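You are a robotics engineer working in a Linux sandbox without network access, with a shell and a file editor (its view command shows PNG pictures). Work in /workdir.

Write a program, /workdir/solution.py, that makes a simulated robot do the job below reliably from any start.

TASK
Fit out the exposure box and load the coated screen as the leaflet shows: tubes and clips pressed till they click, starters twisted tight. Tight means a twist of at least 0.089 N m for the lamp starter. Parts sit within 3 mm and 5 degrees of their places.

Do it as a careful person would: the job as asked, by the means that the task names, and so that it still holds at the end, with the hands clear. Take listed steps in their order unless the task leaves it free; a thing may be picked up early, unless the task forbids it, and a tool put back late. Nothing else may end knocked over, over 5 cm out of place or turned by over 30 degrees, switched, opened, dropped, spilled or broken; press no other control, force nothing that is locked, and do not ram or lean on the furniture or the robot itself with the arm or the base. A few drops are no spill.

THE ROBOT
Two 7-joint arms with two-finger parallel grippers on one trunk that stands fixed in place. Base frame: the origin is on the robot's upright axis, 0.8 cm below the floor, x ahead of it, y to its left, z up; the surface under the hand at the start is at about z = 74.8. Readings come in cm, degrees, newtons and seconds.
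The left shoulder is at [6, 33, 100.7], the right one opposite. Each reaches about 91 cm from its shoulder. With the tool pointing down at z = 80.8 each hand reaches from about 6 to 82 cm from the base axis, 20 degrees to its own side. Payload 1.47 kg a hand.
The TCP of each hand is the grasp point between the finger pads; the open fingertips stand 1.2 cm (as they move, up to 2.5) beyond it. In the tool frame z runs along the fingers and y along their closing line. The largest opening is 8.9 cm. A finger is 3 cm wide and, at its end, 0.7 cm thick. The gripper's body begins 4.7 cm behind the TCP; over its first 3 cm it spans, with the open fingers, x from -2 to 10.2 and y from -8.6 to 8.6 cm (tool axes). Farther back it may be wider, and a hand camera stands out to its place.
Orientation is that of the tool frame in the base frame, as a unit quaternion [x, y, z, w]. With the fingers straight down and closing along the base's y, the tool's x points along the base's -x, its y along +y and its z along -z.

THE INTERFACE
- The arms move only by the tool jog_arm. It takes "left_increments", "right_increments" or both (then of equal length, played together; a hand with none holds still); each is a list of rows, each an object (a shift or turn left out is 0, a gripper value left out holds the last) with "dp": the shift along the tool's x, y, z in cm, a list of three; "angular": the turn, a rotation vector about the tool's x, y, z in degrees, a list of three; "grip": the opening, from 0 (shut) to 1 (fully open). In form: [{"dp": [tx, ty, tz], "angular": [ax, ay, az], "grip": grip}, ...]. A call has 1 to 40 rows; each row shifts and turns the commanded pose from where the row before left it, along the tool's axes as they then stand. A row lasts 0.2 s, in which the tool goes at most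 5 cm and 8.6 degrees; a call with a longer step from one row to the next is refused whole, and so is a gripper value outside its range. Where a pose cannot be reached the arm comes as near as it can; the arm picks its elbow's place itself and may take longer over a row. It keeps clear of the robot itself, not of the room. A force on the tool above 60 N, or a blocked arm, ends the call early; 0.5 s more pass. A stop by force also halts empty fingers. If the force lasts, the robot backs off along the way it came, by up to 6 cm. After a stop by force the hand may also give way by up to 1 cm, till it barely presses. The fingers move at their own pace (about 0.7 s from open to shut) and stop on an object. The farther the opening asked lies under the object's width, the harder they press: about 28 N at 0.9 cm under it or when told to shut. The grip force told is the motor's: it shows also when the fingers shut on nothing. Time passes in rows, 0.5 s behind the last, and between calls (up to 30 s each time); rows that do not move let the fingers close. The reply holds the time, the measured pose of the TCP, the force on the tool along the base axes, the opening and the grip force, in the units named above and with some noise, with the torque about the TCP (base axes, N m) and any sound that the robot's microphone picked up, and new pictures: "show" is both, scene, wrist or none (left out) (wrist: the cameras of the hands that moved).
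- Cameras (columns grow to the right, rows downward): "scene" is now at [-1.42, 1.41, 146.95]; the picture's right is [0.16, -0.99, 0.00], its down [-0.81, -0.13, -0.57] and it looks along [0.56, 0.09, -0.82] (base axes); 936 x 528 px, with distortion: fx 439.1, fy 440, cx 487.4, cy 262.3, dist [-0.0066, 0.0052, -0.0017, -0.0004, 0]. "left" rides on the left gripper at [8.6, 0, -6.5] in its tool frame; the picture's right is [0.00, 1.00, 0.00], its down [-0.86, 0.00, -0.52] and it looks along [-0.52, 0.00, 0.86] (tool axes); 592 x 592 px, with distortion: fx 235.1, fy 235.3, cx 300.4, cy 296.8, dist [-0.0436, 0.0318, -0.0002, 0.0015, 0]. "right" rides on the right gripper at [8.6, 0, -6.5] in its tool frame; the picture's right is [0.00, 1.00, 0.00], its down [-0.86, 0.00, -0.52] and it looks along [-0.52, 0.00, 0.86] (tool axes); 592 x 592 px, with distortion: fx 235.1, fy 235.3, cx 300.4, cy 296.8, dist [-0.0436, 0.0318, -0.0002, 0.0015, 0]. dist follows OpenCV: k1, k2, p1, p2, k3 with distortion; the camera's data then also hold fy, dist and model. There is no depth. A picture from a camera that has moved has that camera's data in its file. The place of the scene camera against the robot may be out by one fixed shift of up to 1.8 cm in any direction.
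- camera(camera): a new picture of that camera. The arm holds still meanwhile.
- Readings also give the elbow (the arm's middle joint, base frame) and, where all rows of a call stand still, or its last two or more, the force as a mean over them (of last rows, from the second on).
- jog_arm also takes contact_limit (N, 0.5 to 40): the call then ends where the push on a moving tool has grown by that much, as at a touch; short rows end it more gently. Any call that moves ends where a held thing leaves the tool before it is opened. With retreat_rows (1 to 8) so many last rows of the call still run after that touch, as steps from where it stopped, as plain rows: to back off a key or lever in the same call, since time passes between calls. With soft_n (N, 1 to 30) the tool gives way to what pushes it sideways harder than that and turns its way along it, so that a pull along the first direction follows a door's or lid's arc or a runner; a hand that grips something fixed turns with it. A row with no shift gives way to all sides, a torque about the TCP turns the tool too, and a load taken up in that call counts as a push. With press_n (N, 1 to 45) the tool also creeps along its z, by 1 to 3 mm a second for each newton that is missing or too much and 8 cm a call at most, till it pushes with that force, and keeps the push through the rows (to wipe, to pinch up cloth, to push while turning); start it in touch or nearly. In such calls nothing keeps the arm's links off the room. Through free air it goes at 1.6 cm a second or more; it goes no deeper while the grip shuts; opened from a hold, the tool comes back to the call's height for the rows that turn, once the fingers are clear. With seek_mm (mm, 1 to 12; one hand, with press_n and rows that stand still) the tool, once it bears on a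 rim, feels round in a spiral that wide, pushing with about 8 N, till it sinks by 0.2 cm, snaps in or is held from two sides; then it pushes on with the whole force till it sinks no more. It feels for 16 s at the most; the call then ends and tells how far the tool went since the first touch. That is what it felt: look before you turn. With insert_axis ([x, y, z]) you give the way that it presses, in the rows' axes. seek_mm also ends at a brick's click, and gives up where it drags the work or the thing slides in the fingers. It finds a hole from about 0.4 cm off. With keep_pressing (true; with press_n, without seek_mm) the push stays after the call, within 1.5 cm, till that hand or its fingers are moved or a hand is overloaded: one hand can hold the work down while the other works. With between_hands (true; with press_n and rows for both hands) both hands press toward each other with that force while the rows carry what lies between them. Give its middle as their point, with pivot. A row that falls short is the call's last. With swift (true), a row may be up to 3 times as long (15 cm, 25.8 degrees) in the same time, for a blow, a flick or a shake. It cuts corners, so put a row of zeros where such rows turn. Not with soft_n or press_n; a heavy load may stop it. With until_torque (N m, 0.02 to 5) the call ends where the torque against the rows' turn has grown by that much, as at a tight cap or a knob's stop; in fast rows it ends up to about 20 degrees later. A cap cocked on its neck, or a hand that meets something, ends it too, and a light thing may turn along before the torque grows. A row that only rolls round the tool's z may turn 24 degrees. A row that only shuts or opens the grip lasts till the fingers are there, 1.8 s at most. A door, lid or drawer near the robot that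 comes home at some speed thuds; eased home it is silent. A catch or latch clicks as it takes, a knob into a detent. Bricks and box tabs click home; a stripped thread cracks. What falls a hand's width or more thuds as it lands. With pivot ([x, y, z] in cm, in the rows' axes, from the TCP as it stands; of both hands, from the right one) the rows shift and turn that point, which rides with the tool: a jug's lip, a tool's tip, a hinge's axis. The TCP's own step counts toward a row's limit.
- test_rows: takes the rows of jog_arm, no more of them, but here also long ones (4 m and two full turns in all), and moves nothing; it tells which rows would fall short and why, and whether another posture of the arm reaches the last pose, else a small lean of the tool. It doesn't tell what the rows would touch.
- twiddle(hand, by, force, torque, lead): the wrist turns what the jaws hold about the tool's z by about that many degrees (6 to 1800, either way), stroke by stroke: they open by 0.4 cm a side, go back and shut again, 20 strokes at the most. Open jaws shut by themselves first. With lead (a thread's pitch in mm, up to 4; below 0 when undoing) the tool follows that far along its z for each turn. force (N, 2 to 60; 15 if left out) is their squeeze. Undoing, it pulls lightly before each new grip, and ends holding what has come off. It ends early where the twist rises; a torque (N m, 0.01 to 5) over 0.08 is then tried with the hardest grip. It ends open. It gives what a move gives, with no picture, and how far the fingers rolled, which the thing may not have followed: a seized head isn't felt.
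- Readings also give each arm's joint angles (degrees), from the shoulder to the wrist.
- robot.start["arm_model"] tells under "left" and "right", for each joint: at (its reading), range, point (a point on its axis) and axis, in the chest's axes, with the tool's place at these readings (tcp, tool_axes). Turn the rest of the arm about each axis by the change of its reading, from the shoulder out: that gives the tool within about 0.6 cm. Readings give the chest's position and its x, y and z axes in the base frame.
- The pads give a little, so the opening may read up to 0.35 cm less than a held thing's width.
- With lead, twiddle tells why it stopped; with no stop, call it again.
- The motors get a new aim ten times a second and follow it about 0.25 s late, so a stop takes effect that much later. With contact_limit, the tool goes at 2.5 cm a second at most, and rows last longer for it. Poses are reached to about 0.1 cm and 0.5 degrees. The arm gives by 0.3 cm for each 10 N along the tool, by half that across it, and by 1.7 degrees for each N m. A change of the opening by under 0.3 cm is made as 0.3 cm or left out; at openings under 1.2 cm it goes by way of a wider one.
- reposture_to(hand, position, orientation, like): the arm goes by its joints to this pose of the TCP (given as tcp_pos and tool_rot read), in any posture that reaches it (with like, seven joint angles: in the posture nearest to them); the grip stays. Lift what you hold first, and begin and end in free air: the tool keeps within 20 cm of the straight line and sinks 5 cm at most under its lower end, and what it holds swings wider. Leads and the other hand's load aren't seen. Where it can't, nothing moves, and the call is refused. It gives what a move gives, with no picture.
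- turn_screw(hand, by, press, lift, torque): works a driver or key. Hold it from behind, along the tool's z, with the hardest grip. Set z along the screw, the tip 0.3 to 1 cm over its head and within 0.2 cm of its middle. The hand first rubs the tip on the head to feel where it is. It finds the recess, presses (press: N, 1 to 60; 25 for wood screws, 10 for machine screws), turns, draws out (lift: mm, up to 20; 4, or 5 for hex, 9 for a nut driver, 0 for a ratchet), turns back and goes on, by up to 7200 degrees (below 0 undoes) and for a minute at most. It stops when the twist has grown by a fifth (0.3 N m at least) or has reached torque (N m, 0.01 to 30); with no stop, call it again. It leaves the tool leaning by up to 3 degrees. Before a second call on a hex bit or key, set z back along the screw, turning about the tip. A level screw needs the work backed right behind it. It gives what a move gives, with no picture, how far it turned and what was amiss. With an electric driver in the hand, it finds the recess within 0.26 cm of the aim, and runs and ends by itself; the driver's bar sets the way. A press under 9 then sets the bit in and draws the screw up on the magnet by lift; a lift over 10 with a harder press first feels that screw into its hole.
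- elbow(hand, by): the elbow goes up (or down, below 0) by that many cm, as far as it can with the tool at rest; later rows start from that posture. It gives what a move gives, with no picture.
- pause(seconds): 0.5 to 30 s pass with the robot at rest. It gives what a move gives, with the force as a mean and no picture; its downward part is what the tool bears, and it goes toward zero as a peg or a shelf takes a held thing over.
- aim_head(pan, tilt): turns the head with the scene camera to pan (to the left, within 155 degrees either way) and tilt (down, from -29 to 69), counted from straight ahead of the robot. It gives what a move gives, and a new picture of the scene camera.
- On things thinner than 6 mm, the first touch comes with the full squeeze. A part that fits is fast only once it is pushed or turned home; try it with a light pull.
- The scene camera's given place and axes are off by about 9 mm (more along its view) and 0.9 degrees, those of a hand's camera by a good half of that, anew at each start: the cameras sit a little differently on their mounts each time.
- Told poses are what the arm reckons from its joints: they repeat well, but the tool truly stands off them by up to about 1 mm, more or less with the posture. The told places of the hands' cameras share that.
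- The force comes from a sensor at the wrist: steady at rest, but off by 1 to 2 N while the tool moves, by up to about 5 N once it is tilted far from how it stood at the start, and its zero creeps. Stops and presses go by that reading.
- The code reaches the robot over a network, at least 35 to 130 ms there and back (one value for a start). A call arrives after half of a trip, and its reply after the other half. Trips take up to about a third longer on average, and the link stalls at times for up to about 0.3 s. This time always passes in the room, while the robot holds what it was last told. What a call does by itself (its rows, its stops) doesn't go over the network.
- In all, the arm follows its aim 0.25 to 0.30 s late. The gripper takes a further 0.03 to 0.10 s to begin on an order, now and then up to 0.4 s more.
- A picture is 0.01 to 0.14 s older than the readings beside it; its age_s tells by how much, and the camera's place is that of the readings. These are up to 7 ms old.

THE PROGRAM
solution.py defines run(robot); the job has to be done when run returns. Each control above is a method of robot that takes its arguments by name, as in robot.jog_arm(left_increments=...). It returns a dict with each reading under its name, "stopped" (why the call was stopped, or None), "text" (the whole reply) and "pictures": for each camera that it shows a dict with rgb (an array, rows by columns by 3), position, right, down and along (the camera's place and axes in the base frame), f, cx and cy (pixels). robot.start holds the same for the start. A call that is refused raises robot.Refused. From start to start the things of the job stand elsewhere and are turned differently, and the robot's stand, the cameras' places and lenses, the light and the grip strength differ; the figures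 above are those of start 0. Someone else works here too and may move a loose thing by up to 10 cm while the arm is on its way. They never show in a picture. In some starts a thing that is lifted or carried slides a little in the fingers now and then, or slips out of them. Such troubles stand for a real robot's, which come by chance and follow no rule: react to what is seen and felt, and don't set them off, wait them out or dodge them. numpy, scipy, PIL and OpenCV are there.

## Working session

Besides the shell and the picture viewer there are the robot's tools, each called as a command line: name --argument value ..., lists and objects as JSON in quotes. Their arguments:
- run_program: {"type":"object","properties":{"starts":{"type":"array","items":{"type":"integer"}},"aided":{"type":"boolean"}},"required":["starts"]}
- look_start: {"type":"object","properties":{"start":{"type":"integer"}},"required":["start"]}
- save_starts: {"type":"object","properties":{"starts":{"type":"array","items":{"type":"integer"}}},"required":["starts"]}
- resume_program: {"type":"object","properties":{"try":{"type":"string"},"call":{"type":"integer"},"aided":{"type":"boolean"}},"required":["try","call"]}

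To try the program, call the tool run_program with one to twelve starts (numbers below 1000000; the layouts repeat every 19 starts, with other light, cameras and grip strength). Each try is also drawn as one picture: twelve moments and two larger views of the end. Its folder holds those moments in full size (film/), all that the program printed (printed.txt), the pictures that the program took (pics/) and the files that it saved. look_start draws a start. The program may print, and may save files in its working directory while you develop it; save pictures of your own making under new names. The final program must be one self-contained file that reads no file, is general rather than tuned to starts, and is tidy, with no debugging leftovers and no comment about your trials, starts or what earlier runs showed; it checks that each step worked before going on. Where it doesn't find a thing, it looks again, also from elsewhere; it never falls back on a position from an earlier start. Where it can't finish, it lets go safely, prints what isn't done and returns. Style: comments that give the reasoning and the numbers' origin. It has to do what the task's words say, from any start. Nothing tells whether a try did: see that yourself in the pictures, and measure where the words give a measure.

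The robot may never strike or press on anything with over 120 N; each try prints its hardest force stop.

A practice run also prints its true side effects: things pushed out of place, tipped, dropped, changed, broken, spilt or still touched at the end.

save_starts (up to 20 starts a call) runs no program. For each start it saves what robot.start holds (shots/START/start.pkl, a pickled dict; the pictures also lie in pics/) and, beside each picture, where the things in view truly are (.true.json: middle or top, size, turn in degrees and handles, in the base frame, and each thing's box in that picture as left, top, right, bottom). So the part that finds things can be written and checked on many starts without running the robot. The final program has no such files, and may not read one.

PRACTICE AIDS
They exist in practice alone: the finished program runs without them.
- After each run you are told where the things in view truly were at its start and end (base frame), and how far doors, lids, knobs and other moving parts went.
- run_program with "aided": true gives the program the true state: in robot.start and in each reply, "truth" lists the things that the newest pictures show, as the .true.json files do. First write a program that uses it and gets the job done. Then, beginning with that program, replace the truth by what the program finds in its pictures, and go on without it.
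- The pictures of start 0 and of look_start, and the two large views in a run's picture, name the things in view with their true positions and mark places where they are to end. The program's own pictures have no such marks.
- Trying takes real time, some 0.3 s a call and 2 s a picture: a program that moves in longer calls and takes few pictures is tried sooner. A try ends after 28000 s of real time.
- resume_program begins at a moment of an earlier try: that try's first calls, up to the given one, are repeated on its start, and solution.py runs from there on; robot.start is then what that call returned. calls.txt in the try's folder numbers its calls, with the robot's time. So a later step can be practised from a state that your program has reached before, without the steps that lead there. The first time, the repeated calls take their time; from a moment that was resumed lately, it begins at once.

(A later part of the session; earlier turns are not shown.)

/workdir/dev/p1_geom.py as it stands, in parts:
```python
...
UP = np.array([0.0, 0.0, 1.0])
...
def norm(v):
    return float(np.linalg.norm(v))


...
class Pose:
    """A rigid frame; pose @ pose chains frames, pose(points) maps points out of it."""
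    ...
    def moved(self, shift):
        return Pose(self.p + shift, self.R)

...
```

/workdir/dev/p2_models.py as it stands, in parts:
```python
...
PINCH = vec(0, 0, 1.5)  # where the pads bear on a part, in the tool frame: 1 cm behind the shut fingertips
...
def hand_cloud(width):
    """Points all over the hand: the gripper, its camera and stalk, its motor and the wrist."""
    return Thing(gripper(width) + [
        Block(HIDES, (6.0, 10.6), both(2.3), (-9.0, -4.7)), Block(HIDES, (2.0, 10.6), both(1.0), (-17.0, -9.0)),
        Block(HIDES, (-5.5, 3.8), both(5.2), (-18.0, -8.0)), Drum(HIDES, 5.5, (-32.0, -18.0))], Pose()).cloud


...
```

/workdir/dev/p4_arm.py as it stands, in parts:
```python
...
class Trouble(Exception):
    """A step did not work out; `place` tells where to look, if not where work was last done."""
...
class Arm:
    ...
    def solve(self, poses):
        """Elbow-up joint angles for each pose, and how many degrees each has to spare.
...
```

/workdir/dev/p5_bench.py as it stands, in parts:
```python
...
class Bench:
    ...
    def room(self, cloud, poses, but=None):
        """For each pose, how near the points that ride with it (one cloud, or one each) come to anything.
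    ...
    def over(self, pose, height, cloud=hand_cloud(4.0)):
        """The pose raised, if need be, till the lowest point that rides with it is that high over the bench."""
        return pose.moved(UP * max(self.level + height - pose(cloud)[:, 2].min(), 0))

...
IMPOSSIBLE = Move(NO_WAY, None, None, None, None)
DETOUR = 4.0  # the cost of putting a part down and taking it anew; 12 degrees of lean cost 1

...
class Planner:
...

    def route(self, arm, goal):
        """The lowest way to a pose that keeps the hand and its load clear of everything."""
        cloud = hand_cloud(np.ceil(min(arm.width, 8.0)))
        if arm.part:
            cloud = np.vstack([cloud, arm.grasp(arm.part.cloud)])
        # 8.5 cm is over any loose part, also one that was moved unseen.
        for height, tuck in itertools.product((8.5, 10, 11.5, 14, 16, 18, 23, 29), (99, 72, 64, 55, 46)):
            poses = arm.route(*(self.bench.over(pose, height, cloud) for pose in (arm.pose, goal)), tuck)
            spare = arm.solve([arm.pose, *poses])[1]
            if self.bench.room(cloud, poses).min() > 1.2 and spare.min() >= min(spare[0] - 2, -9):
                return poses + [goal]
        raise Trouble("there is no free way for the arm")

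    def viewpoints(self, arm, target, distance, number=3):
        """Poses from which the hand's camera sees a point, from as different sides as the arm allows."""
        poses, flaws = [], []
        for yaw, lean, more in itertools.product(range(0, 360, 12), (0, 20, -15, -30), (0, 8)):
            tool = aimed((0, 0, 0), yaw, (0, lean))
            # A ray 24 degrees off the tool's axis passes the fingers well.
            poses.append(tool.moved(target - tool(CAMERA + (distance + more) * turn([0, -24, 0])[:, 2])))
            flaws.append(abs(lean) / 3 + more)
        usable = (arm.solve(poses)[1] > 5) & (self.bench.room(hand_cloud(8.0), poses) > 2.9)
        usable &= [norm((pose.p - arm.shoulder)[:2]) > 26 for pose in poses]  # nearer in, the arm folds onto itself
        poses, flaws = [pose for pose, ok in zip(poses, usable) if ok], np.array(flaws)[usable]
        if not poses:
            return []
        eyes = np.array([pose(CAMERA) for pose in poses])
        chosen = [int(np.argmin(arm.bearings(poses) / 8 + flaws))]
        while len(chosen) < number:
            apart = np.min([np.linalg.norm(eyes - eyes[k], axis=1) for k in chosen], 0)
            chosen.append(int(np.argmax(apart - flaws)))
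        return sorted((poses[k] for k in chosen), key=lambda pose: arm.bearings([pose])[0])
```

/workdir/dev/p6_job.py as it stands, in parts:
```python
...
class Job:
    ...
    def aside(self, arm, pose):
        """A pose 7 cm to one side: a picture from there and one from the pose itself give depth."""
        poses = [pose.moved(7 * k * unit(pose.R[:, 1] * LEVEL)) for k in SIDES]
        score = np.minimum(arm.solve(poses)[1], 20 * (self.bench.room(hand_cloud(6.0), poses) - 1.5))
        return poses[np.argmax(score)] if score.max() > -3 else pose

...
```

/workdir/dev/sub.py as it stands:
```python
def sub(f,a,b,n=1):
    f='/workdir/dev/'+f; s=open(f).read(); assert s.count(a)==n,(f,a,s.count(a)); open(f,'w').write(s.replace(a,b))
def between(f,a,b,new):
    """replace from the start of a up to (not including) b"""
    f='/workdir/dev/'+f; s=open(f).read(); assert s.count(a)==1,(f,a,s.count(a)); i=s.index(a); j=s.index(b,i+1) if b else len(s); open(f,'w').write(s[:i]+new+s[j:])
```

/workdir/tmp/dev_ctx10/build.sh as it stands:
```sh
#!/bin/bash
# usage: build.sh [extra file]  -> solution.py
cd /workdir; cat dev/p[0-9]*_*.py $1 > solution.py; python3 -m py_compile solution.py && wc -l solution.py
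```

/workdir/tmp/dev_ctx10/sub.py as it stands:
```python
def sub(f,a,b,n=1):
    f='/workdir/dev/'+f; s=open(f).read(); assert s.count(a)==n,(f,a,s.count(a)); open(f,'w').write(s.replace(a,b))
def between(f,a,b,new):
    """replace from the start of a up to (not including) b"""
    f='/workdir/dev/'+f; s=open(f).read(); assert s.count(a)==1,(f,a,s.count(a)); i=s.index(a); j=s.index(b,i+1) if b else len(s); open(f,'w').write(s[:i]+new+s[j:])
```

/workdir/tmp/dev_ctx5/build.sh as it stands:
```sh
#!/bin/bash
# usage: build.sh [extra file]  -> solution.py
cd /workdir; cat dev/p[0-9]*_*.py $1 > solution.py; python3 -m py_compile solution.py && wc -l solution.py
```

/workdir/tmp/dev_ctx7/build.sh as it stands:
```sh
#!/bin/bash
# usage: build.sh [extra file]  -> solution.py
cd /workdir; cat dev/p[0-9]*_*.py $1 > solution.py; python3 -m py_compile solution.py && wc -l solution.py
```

View /workdir/tmp/a.png

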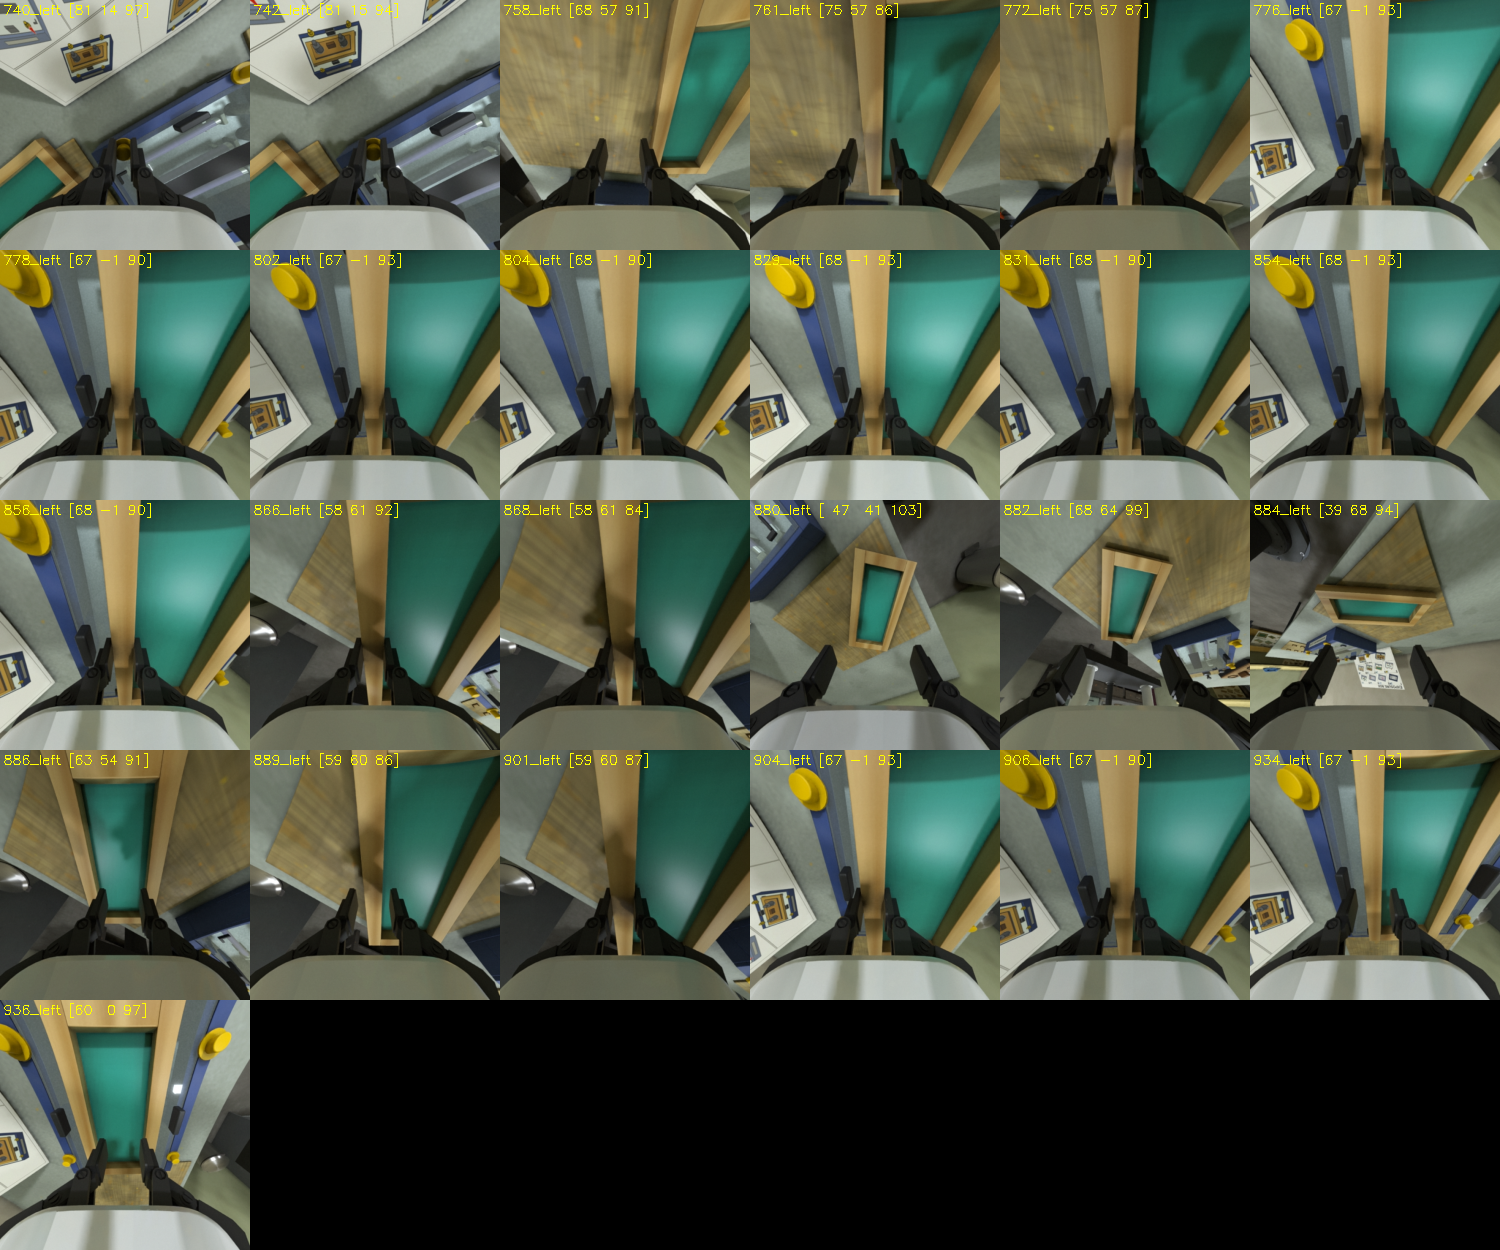

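```bash
cd /workdir/dev && python3 - <<'E'
from sub import *
between('p5_bench.py','''    def route(self, arm, goal):''','''    def viewpoints(self''','''    def with_hurdles(self, arm, poses):
        """The poses, raised wherever a long part would catch on something if it slid in the fingers and drooped.

        The box gives way to 5 N, so the part would plough it aside. It can droop by about 25 degrees, or 7 cm,
        before it falls out. Elsewhere it is kept low, so that it cannot fall far."""
        drooped = [pose(arm.grasp(arm.part.cloud)) for pose in poses]
        for pose, points in zip(poses, drooped):
            points[:, 2] -= np.minimum(0.45 * np.linalg.norm((points - pose(PINCH))[:, :2], axis=1), 7)
        lifts, index = np.zeros(len(poses)), np.arange(len(poses))
        for _ in range(7):
            lifts += self.bench.room(drooped, [Pose(lift * UP) for lift in lifts]) < CLEARANCE
        ramps = 2.0 * np.maximum(np.abs(index - index[:, None]) - 1, 0)  # up in good time, by 2 cm a pose
        return [pose.moved(lift * UP) for pose, lift in zip(poses, (lifts - ramps).max(1))]

    def route(self, arm, goal):
        """The lowest way to a pose that keeps the hand and its load clear of everything."""
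        def passable(poses):
            spare = arm.solve([arm.pose, *poses])[1]
            return spare.min() >= min(spare[0] - 2, -9) and self.bench.room(cloud, poses).min() > CLEARANCE

        cloud = hand_cloud(np.ceil(min(arm.width, 8.0)))
        if arm.part:
            cloud = np.vstack([cloud, arm.grasp(arm.part.cloud)])
        # 8.5 cm is over any loose part, also one that was moved unseen.
        for height, tuck in itertools.product((8.5, 10, 11.5, 14, 16, 18, 23, 29), (99, 72, 64, 55, 46)):
            poses = arm.route(*(self.bench.over(pose, height, cloud) for pose in (arm.pose, goal)), tuck)
            if passable(poses):
                raised = self.with_hurdles(arm, poses) if arm.part and arm.part.kind.size > 5 else poses
                if raised is poses or passable(raised):
                    return raised + [goal]
        raise Trouble("there is no free way for the arm")

''')
sub('p5_bench.py','''DETOUR = 4.0 ''','''CLEARANCE = 1.2  # cm kept from everything on the way, for the arm cuts corners
DETOUR = 4.0 ''')
E
sed -n 30,70p dry.py
```

```text
                out.append('FAIL')
                for x in kind.seats:
                    if x not in B.fitted: B.fitted[x]=kind.at(B.base(kind).pose@x)
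                break
            a=m.take.arm; tool=m.take.pose@m.take.hold.tool; a.width=m.take.opening
            go(a,J.aside(a,B.over(tool,9))); a.pose=tool.moved(3*UP); B.loose.remove(m.part)
            a=m.put.arm; a.part=m.part; a.grasp=m.put.hold.tool.inv(); a.width=m.put.hold.width
            t2=m.put.pose@m.put.hold.tool; pose=t2.moved((kind.lead+3)*UP)
            h=go(a,pose.moved(UP*max(B.level+9.2-pose(a.grasp(m.part.cloud))[:,2].min(),0))); a.part=None; m.part.pose=m.put.pose
            if m.seat: B.fitted[m.seat]=m.part
            else: B.loose.append(m.part)
            l1,l2=angle_between(tool.axis,-UP),angle_between(t2.axis,-UP)
            out.append('%s%s%s%s:%.0f'%(m.take.arm.side[0].upper(),'x' if a is not m.take.arm else '','' if m.seat else '>','%.0f/%.0f'%(l1,l2) if l1+l2>1 else '',m.cost))
    out=' '.join(out).split('|'); out=[o for o in out if o[:2] in ('st','pa') or re.search('FAIL|NOROUTE|>',o)]
    print(s,vp,*out,'%.0fs'%(time.time()-t0),flush=True)
```

```bash
cd /workdir && ls && ls dev && cat dev/build.sh && wc -l dev/p*.py
```

```text
__pycache__
data
dev
pics
runs
shots
solution.py
start0
tmp
b.sh
base.py
bias.py
build.sh
clips.py
dbg.py
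dry.py
ends.py
forces.py
heldsize.py
inhand.py
keep.sh
lib.py
mc.py
mont.py
moved.py
p1_geom.py
p2_models.py
p3_vision.py
p4_arm.py
p5_bench.py
p6_job.py
pic.py
sags.py
setup_dry.py
sheet.py
slips.py
sub.py
tgrasp.py
tinhand.py
tlies.py
tools.py
trefind.py
tscreen.py
tsurvey.py
x1.py
x2.py
x3.py
x4.py
x5.py
x6.py
x7.py
x8.py
x9.py
x_base.py
x_cal.py
x_survey.py
#!/bin/bash
# usage: build.sh [extra file]  -> solution.py ; without extra file = final (DEV lines stripped)
cd /workdir
if [ -n "$1" ]; then cat dev/p[0-9]*_*.py $@ > solution.py; else cat dev/p[0-9]*_*.py | grep -v '#DEV' > solution.py; fi
python3 -m py_compile solution.py && wc -l solution.py
   275 dev/p1_geom.py
   202 dev/p2_models.py
   302 dev/p3_vision.py
   237 dev/p4_arm.py
   447 dev/p5_bench.py
   567 dev/p6_job.py
    13 dev/pic.py
  2043 total
```

```bash
cd /workdir && cat dev/p5_bench.py
```

```text
# ---------------------------------------------------------------- what stands where

BENCH_GUESS = 74.0  # the bench's stated height over the floor; good to 1 cm, and used till the box is measured
WORK_AREA = ((15, 110), (-85, 105))  # all that the two arms can reach in front of the robot
LOOSE = (0.5, 0.5, 0.4, 15, 15, 15)  # how far a found thing may be off its first guess, cm and degrees
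FIXED = 1e-3  # in place of one of those: not at all


class Bench:
    """What is known to stand where."""

    def __init__(self):
        self.box = None
        self.fixtures = [Thing(TRUNK, Pose())]
        self.loose = []
        self.fitted = {}  # seat: the part in it
        self.spots = collections.defaultdict(list)  # kind: (thing, pose on it) where it can be put down meanwhile
        self.mirages = collections.defaultdict(list)  # kind: places where one was not there on a closer look

    @property
    def level(self):
        return self.box.pose.p[2] if self.box else BENCH_GUESS

    def things(self, but=None):
        return [t for t in (self.box, *self.fixtures, *self.loose, *self.fitted.values()) if t and t is not but]

    def base(self, kind):
        """The thing that parts of this kind sit on."""
        return self.box if kind.base is BOX else self.fitted[kind.base.seats[0]]

    def squatter(self, kind, seat):
        """A loose part that lies at this seat without being properly in it."""
        place = self.base(kind).pose(seat.p)
        return next((part for part in self.loose if part.kind is kind and norm(part.pose.p - place) < 3), None)

    def empty_seats(self, kind):
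        return [seat for seat in kind.seats if seat not in self.fitted]

    def missing(self, kind):
        return len(kind.seats) - sum(t.kind is kind for t in self.things())

    def gap(self, points, but=None):
        """How near the points come to the box, the leaflet or a part."""
        return min((thing.distance(points).min() for thing in self.things(but) if thing.kind), default=3)

    def room(self, cloud, poses, but=None):
        """For each pose, how near the points that ride with it (one cloud, or one each) come to anything.

        More than 3 cm is of no account, which spares most of the work."""
        clouds = np.broadcast_to(cloud, (len(poses), *np.shape(cloud)[-2:]))
        points = np.vstack([pose(own) for pose, own in zip(poses, clouds)])
        gaps = points[:, 2] - self.level
        low, high = points.min(0) - 3, points.max(0) + 3
        for thing in self.things(but):
            corners = thing.pose(thing.hull.cloud())
            if (corners.max(0) > low).all() and (corners.min(0) < high).all():
                near = points[:, 2] < corners[:, 2].max() + 3
                gaps[near] = np.minimum(gaps[near], thing.distance(points[near]))
        return np.minimum(gaps.reshape(len(poses), -1).min(1), 3)

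    def top_of(self, part):
        """How high the part reaches over the bench."""
        return part.pose(part.cloud)[:, 2].max() - self.level

    def over(self, pose, height, cloud=hand_cloud(4.0)):
        """The pose raised, if need be, till the lowest point that rides with it is that high over the bench."""
        return pose.moved(UP * max(self.level + height - pose(cloud)[:, 2].min(), 0))

    def find(self, kind, views, count, grounds, sigma=LOOSE, area=WORK_AREA, least=SURE, tumbled=False):
        """Up to `count` things of a kind, besides the known ones, that show that share of their outline.

        What has `tumbled` may lean on something, so the likeliest places are then tried at a slant too."""
        def near(pose):
            return sorted((view for view in views if view.shows(view.project(pose.p), -20)),
                          key=lambda view: norm(view.pose.p - pose.p))

        def merit(result):
            """A place that has misled before needs more to speak for it."""
            return result[1] - 0.1 * sum(norm(result[0].p - p) < 2 for p in self.mirages[kind])

        known, tried, found = self.things(), [], []
        for ground, rest in itertools.product(grounds, kind.rests):
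            for pose in suggest(kind, rest, views, known, self.level + ground, area, count + 5):
                if len(near(pose)) >= min(len(views), 2):
                    tried.append(fit(kind.at(pose), near(pose), known, sigma))
        for _ in range(2 if tumbled else 0):
            tried.sort(key=merit, reverse=True)
            if sum(merit(result) > 0.6 for result in tried) < count:
                tried[:5] = [self.refit(kind.at(pose), near(pose)[:5], (1, 1, 1, 15, 15, 15), (10, 6, 3, 2),
                                        (12,) if kind.size > 5 else (30, 60, 100)) for pose, _ in tried[:5]]
        for result in sorted(tried, key=merit, reverse=True):
            thing = kind.at(result[0])
            points = thing.pose(thing.cloud)
            gap = min([self.gap(points)] + [other.distance(points).min() for other in found])
            if merit(result) > least and gap > -0.55:  # deeper than a fit can be off, it is that other thing
                found.append(thing)
        self.tried = tried  #DEV
        return found[:count]

    def refit(self, part, views, sigma, reaches, tilts=()):
        """Like fit(), but also from poses to which the outline would not lead: slid along itself, or tilted."""
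        def attempt(guess):
            """A pose that reaches into the bench hides a part of its outline there, and must not gain by that."""
            pose, share = fit(part.at(guess), views, self.things(part), sigma, reaches)
            return pose, share / 2 if tilts and pose(part.cloud)[:, 2].min() < self.level - 0.3 else share

        pose, share = attempt(part.pose)
        level = part.levelled(pose, part.kind.rests[:1])
        guesses = [level.nudged(np.r_[0, 0, 0, flat(yaw=yaw)([tilt, 0, 0])], pose(part.solids[0].middle))
                   for tilt in tilts for yaw in range(0, 360, 60)]
        if share < 0.8:  # a fit draws in from about 0.65 cm, so guesses 1.3 cm apart leave no gap
            guesses += [pose.moved(1.3 * k * way) for way in pose.R.T[part.hull.half > 7]
                        for k in (-4, -3, -2, -1, 1, 2, 3, 4)]
        for other, better in map(attempt, guesses):
            if better > share + 0.03:
                pose, share = other, better
        return pose, share

    def measure(self, part, views, reaches=(6, 3, 2, 2)):
        """Fix a loose part from two or more views; returns the share of its outline that they show.

        It lies level or is propped on a board's edge. Any much smaller tilt is noise."""
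        pose, share = self.refit(part, views, LOOSE, reaches, (17,) if part.kind is CLIP else ())
        if angle_between(pose.axis, part.levelled(pose).axis) < 0.75 * np.degrees(BOARD / (2 * part.kind.size)):
            pose = fit(part.at(part.levelled(pose)), views, self.things(part), (*LOOSE[:3], FIXED, FIXED, 5), (2, 2))[0]
        part.pose = pose
        return share

    def forget(self, part):
        self.loose.remove(part)
        self.mirages[part.kind].append(part.pose.p)

    def review(self, views, grounds=(0.7 * BOARD,), **search):
        """Bring the loose parts up to date with the views: forget what has gone and find what is missing."""
        def plain(part):
            return [view for view in views if view.sees(part.pose(part.hull.middle), self.things(part))]

        if not views:
            return
        self.recover_box([view for view in views if view.sees(self.box.pose.p, [])])
        for part in self.loose[:]:
            if len(plain(part)) > 1 and self.measure(part, plain(part)) < LIKELY:
                self.loose.remove(part)
        for kind in (SCREEN, PANE, PAD, TUBE, CLIP, WEIGHT, STARTER):  # the plainest first: they explain most
            found = self.find(kind, views, self.missing(kind), grounds, **search) if self.missing(kind) else []
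            self.loose += found
            for part in found:
                self.measure(part, plain(part), (3, 2))

    def note_spots(self):
        """Places that are known to be level: where something lies level, under the tubes, and on the pane.

        A small part counts as level within 2.5 degrees, a long one within 8."""
        for part in self.loose:
            if part.kind is TUBE:
                rack = Thing(RACK, flat(part.pose.p, heading(part.pose.axis)))
                self.fixtures.append(rack)
                self.add_spots(rack, flat([0, 0, -1.3]), (STARTER, CLIP, WEIGHT))
            if part.kind is PANE:
                for j, k in itertools.product(SIDES, SIDES):
                    self.add_spots(part, flat([10 * j, 4.5 * k, 0.5]), (STARTER, CLIP))
                for yaw in (0, 45, -45):
                    self.add_spots(part.at(part.pose), flat(yaw=yaw), (SCREEN, PAD))
            if part.kind is TUBE or part.pose.axis[2] > 0.99 + 0.009 * (not part.kind.period):
                self.spots[part.kind].append((part.at(part.pose), Pose()))

    def add_spots(self, thing, place, kinds):
        """On a slope, what can roll is only laid along the fall."""
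        ways = heading(UP @ thing.pose.R) + np.arange(0, 360, 90 if thing.pose.axis[2] > 0.9999 else 180)
        for kind in kinds:
            self.spots[kind] += [(thing, place @ flat(yaw=yaw) @ rest) for rest in kind.rests
                                 for yaw in ((0,) if rest.axis[2] > 0.9 else ways)]

    def lies_at(self, part, goal, views, limit):
        """Measure a part, and tell whether it is within `limit` cm of a pose, and 15 degrees for each cm."""
        guesses = [goal]
        if part.kind is WEIGHT:  # with its foot on the ring it leans back by 8 degrees, so its knob looks right
            guesses += [goal.nudged(np.r_[0.25 * UP, flat(yaw=yaw)([8, 0, 0])], goal(5 * UP))
                        for yaw in range(0, 360, 60)]
        fits = [fit(part.at(guess), views, self.things(part), (0.3, 0.3, 0.2, 2, 2, 2)) for guess in guesses]
        pose, share = max(fits, key=lambda result: result[1] + 0.08 * (result is fits[0]))  # chance gives 0.08
        off = goal.step_to(pose)
        there = share > PRESENT and max(norm(off[:2]), abs(off[2]), norm(off[3:]) / 15) < limit
        part.pose = goal.nudged(off * [1, 1, 0, 0, 0, 1]) if there else pose
        return there

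    def move_box(self, pose):
        """The fitted parts go along with the box."""
        step, pivot = self.box.pose.step_to(pose), self.box.pose.p
        for thing in (self.box, *self.fitted.values()):
            thing.pose = thing.pose.nudged(step, pivot)

    def follow_box(self, views):
        """Fix the box anew. Each arm's told poses are off in their own way, and pressing can shift it."""
        pose, share = fit(self.box, views, self.things(), (0.3, 0.3, 0.1, FIXED, FIXED, 0.5),
                          riders=list(self.fitted.values()))
        if share < LIKELY:
            raise Trouble("the box is not where it was")
        self.move_box(pose)

    def recover_box(self, views):
        """If someone has moved the box, find it again: within its own half diagonal and 10 cm more."""
        def caught(reaches):
            pose, share = fit(self.box, views, self.things(), (1, 1, FIXED, FIXED, FIXED, 3), reaches,
                              riders=list(self.fitted.values()))
            self.move_box(pose if share > SURE else before)
            return share > SURE

        before = self.box.pose
        if len(views) < 2 or caught((6, 3, 2, 2)):
            return
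        for guess in suggest(BOX, Pose(), views, [], self.level, [both(32, middle) for middle in before.p[:2]], 4):
            self.move_box(flat(guess.p, before.yaw + wrap(guess.yaw - before.yaw, 180)))
            if caught((14, 9, 6, 3, 2, 2)):
                return


# ---------------------------------------------------------------- planning

# pose: the part's, as it is held. tip, slide: how far and in which way the arm can tip the pane up there.
Option = collections.namedtuple("Option", "cost arm hold pose opening tip slide", defaults=(0, 0))
Move = collections.namedtuple("Move", "cost part take put seat")  # no seat: it is only put down on the way
NO_WAY = 1e3
IMPOSSIBLE = Move(NO_WAY, None, None, None, None)
CLEARANCE = 1.2  # cm kept from everything on the way, for the arm cuts corners
DETOUR = 4.0  # the cost of putting a part down and taking it anew; 12 degrees of lean cost 1


def cost_of(choice):
    return choice.cost


def cheapest(pairs):
    """Of pairs of a key and an Option, a dict of the cheapest Option for each key."""
    return dict(sorted(pairs, key=lambda pair: -pair[1].cost))


class Planner:
    """Chooses arms, holds and ways that are within reach and clear of everything."""

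    def __init__(self, bench, arms):
        self.bench, self.arms = bench, arms
        self.failures = []  # (arm, tool pose) of each try that went wrong, so that the next is made otherwise

    def options(self, part, poses, holds, taking, turns=(Pose(),)):
        """The cheapest Option for each arm and hold, of those that serve the part at one of the poses.

        `turns` are the poses, in its own frame, that the part is to be turned through there.
        The hand needs about 1 mm of room, as it is placed no better. What costs is lean (up to 60 degrees),
        less room than 0.7 cm, a covered camera, joints within 15 degrees of their limits, and an earlier failure."""
        pairs = [(hold, pose) for hold in holds for pose in poses if (pose @ hold.tool).axis[2] < -0.5]
        if not pairs:
            return {}
        tools = [pose @ turned @ hold.tool for hold, pose in pairs for turned in turns]

        def least(values):
            return np.reshape(values, (len(pairs), -1)).min(1)

        # The fingers come in with 0.8 cm to spare on each side, or with 0.3 where it is cramped.
        gaps, widths = (1.6, 0.6), np.repeat([hold.width for hold, _ in pairs], len(turns))
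        room = np.array([least(self.bench.room([hand_cloud(w + gap) for w in widths], tools, part)) for gap in gaps])
        cramp = np.where(room > 0.08, 4 * np.maximum(0.7 - room, 0), NO_WAY) + [[0.0], [1.0]]
        effort = cramp.min(0) + [hold.cost + angle_between((pose @ hold.tool).axis, -UP) / 12 for hold, pose in pairs]
        if taking:
            effort += NO_WAY * (least(self.bench.room([jaw_cloud(w) for w in widths], tools, part)) < 0.08)
            sights = unit([tool(CAMERA) + 2 * UP - poses[0].p for tool in tools])
            effort += 2.5 * (least(cast(self.bench.things(part), poses[0].p + 0.3 * UP, sights)[0]) < 15)
        usable = []
        for arm in self.arms:
            spare = least(np.minimum(arm.solve(tools)[1], arm.solve([t.moved(9 * UP) for t in tools])[1] + 4))
            wound = -least(-np.abs(arm.bearings(tools) - 180))
            cost = effort + wound / 300 + np.where(spare > 0, np.maximum(15 - spare, 0) / 6, NO_WAY)
            for failed in (tool for who, tool in self.failures if who is arm):
                cost += DETOUR * (least([norm(t.p - failed.p) / 4 + norm(t.R - failed.R) for t in tools]) < 1)
            for k in np.flatnonzero(cost < NO_WAY):
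                hold, pose = pairs[k]
                usable.append(((arm, hold), Option(cost[k], arm, hold, pose, hold.width + gaps[cramp[:, k].argmin()])))
        return cheapest(usable)

    def lifting_options(self, kind, *where):
        """The pane's weight is only known once it is held, so holds that can tip it up far are preferred."""
        if kind is not PANE:
            return self.options(*where)
        return cheapest((key, option._replace(cost=option.cost + (58 - tip) / 4 + slide, tip=tip, slide=slide))
                        for tip, slide in ((0, 0), *itertools.product((58, 46, 34), (0, 0.2, 0.42)))
                        for key, option in self.options(*where, [tipped(tip * k / 4, slide) for k in range(5)]).items())

    def twisting_options(self, *where):
        """A starter needs a good quarter turn, if need be in two strokes."""
        return cheapest((key, option._replace(cost=option.cost + price)) for n, price in ((5, 0), (3, DETOUR))
                        for key, option in self.options(*where, [flat(yaw=-26 * k) for k in range(n)]).items())

    def takes(self, part, pose, either_end):
        """The Options for taking a part that lies in this pose."""
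        kind = part.kind
        if kind is STARTER and abs(pose.axis[2]) < 0.7:  # its holds are made for a level frame
            poses = [p for p in kind.twins(pose, either_end) if abs(p.R[2, 1]) < 0.1]
            return self.options(part, poses, [CROSSWISE, *FETCHING], True)
        return self.lifting_options(kind, part, kind.twins(pose, kind is TUBE), kind.holds, True)

    def puts(self, kind, seat):
        """The Options for fitting a part into this seat."""
        goals = kind.twins(self.bench.base(kind).pose @ seat, kind is TUBE)
        where = self.bench.squatter(kind, seat), goals, kind.holds, False
        return self.twisting_options(*where) if kind is STARTER else self.lifting_options(kind, *where)

    def stopovers(self, part):
        """For each free spot, the Options for setting the part down there, or for taking it from there."""
        result = []
        for thing, place in self.bench.spots[part.kind]:
            rest = thing.pose @ place
            points = rest(part.cloud)
            if self.bench.gap(points[points[:, 2] > points[:, 2].min() + 0.45], part) > 0.05:  # its foot may touch
                result.append(self.takes(part, rest, False))
        return result

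    def put_down(self, arm):
        """The best Option for being rid of what an arm holds; an upside-down starter must then offer its other end."""
        def cost(put):
            takes = self.takes(part, put.pose @ END_FOR_END, False) if sockets else {}
            return put.cost + min((self.leg(None, None, takes, puts).cost for puts in sockets), default=0)

        part, key = arm.part, (arm, arm.hold)
        sockets = [self.puts(STARTER, seat) for seat in self.bench.empty_seats(STARTER) if part.upside_down]
        return min((there[key] for there in self.stopovers(part) if key in there), key=cost, default=None)

    @staticmethod
    def leg(part, seat, takes, puts, onward=0.0):
        """The cheapest Move without a stop: one hand and one hold, or a starter passed to the other hand."""
        pairs = [(take, puts[key]) for key, take in takes.items() if key in puts]
        pairs += [(take, put) for take in takes.values() if take.hold is CROSSWISE
                  for put in puts.values() if put.arm is not take.arm and put.hold in STARTER.holds]
        return min((Move(take.cost + put.cost + onward, part, take, put, seat) for take, put in pairs),
                   key=cost_of, default=IMPOSSIBLE)

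    def onward_costs(self, stopovers, puts):
        """For each stopover, the cost of going on from there to the seat, with one more stop at the most."""
        direct = [DETOUR + self.leg(None, None, there, puts).cost for there in stopovers]
        best = np.argsort(direct)[:6]
        return [min(cost, *(DETOUR + self.leg(None, None, there, stopovers[k], direct[k]).cost for k in best))
                for there, cost in zip(stopovers, direct)]

    def drags(self, screen, puts):
        """The Moves that swing the screen round on the bench and then pull it lengthwise, where there is room."""
        for pose, angle, pull in itertools.product(SCREEN.twins(screen.pose), (-45, -22, 0, 22, 45), (4, 15)):
            turns = [swung(angle * k / 4) for k in range(5)] + [swung(angle) @ Pose([pull, 0, 0])]
            if all(self.bench.gap((pose @ turned)(screen.cloud), screen) > 0.5 for turned in turns[1:]):
                takes = self.options(screen, [pose], DRAGGING, True, turns).values()
                if takes:
                    take = min(takes, key=cost_of)
                    put = take._replace(pose=pose @ turns[-1])
                    onward = self.leg(None, None, self.takes(screen, put.pose, False), puts).cost
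                    yield Move(take.cost + DETOUR + onward, screen, take, put, None)

    def best_move(self, part, seat, takes, puts, stopovers, onward):
        """The first leg of the cheapest way that gets a part to a seat."""
        if self.bench.squatter(part.kind, seat) not in (None, part):
            return IMPOSSIBLE
        askew = part.kind is CLIP and part.pose.axis[2] < 0.995  # its hole is tight, so better stand it level first
        moves = [self.leg(part, seat, takes, puts, 2 * DETOUR * askew),
                 *(self.leg(part, None, takes, there, cost) for there, cost in zip(stopovers, onward))]
        if part.kind is SCREEN and moves[0].cost > 1.5 * DETOUR and part.pose.axis[2] > 0.99:
            moves += self.drags(part, puts)
        return min(moves, key=cost_of)

    def next_move(self, kind):
        """Pair the loose parts with the empty seats as cheaply as can be, and begin with the easiest."""
        parts = [part for part in self.bench.loose if part.kind is kind]
        seats = self.bench.empty_seats(kind)
        if not parts:
            raise Trouble(f"no {kind.name} is to be seen")
        takes = {part: self.takes(part, part.pose, not part.ends_known) for part in parts}
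        puts = {seat: self.puts(kind, seat) for seat in seats}
        for roundabout in (False, True):
            stopovers = self.stopovers(parts[0].at(Pose())) if roundabout else []
            onward = {seat: self.onward_costs(stopovers, puts[seat]) for seat in seats}
            table = {(part, seat): self.best_move(part, seat, takes[part], puts[seat], stopovers, onward[seat])
                     for part in parts for seat in seats}
            moves = min(([table[pair] for pair in zip(parts, order)]
                         for order in itertools.permutations(seats, len(parts))),
                        key=lambda pairing: sum(move.cost for move in pairing))
            if max(move.cost for move in moves) < 2 * DETOUR:
                break
        move = min(moves, key=cost_of)
        if move.cost >= NO_WAY:  # perhaps they do not lie as was thought, so they are to be sought afresh
            for part in parts:
                self.bench.forget(part)
            raise Trouble(f"no hand can take the {kind.name} to its place", parts[0].pose.p)
        return move

    def allows(self, arm, pose):
        """Whether a hand at work may go on to this pose; for that it may use 9 of the 12 degrees kept in reserve."""
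        return arm.solve([pose])[1][0] > -9 and self.bench.room(hand_cloud(arm.hold.width), [pose])[0] > 0.08

    def with_hurdles(self, arm, poses):
        """The poses, raised wherever a long part would catch on something if it slid in the fingers and drooped.

        The box gives way to 5 N, so the part would plough it aside. It can droop by about 25 degrees, or 7 cm,
        before it falls out. Elsewhere it is kept low, so that it cannot fall far."""
        drooped = [pose(arm.grasp(arm.part.cloud)) for pose in poses]
        for pose, points in zip(poses, drooped):
            points[:, 2] -= np.minimum(0.45 * np.linalg.norm((points - pose(PINCH))[:, :2], axis=1), 7)
        lifts, index = np.zeros(len(poses)), np.arange(len(poses))
        for _ in range(7):
            lifts += self.bench.room(drooped, [Pose(lift * UP) for lift in lifts]) < CLEARANCE
        ramps = 2.0 * np.maximum(np.abs(index - index[:, None]) - 1, 0)  # up in good time, by 2 cm a pose
        return [pose.moved(lift * UP) for pose, lift in zip(poses, (lifts - ramps).max(1))]

    def route(self, arm, goal):
        """The lowest way to a pose that keeps the hand and its load clear of everything."""
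        def passable(poses):
            spare = arm.solve([arm.pose, *poses])[1]
            return spare.min() >= min(spare[0] - 2, -9) and self.bench.room(cloud, poses).min() > CLEARANCE

        cloud = hand_cloud(np.ceil(min(arm.width, 8.0)))
        if arm.part:
            cloud = np.vstack([cloud, arm.grasp(arm.part.cloud)])
        # 8.5 cm is over any loose part, also one that was moved unseen.
        for height, tuck in itertools.product((8.5, 10, 11.5, 14, 16, 18, 23, 29), (99, 72, 64, 55, 46)):
            poses = arm.route(*(self.bench.over(pose, height, cloud) for pose in (arm.pose, goal)), tuck)
            if passable(poses):
                raised = self.with_hurdles(arm, poses) if arm.part and arm.part.kind.size > 5 else poses
                if raised is poses or passable(raised):
                    return raised + [goal]
        raise Trouble("there is no free way for the arm")

    def viewpoints(self, arm, target, distance, number=3):
        """Poses from which the hand's camera sees a point, from as different sides as the arm allows."""
        poses, flaws = [], []
        for yaw, lean, more in itertools.product(range(0, 360, 12), (0, 20, -15, -30), (0, 8)):
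            tool = aimed((0, 0, 0), yaw, (0, lean))
            # A ray 24 degrees off the tool's axis passes the fingers well.
            poses.append(tool.moved(target - tool(CAMERA + (distance + more) * turn([0, -24, 0])[:, 2])))
            flaws.append(abs(lean) / 3 + more)
        usable = (arm.solve(poses)[1] > 5) & (self.bench.room(hand_cloud(8.0), poses) > 2.9)
        usable &= [norm((pose.p - arm.shoulder)[:2]) > 26 for pose in poses]  # nearer in, the arm folds onto itself
        poses, flaws = [pose for pose, ok in zip(poses, usable) if ok], np.array(flaws)[usable]
        if not poses:
            return []
        eyes = np.array([pose(CAMERA) for pose in poses])
        chosen = [int(np.argmin(arm.bearings(poses) / 8 + flaws))]
        while len(chosen) < number:
            apart = np.min([np.linalg.norm(eyes - eyes[k], axis=1) for k in chosen], 0)
            chosen.append(int(np.argmax(apart - flaws)))
        return sorted((poses[k] for k in chosen), key=lambda pose: arm.bearings([pose])[0])
```

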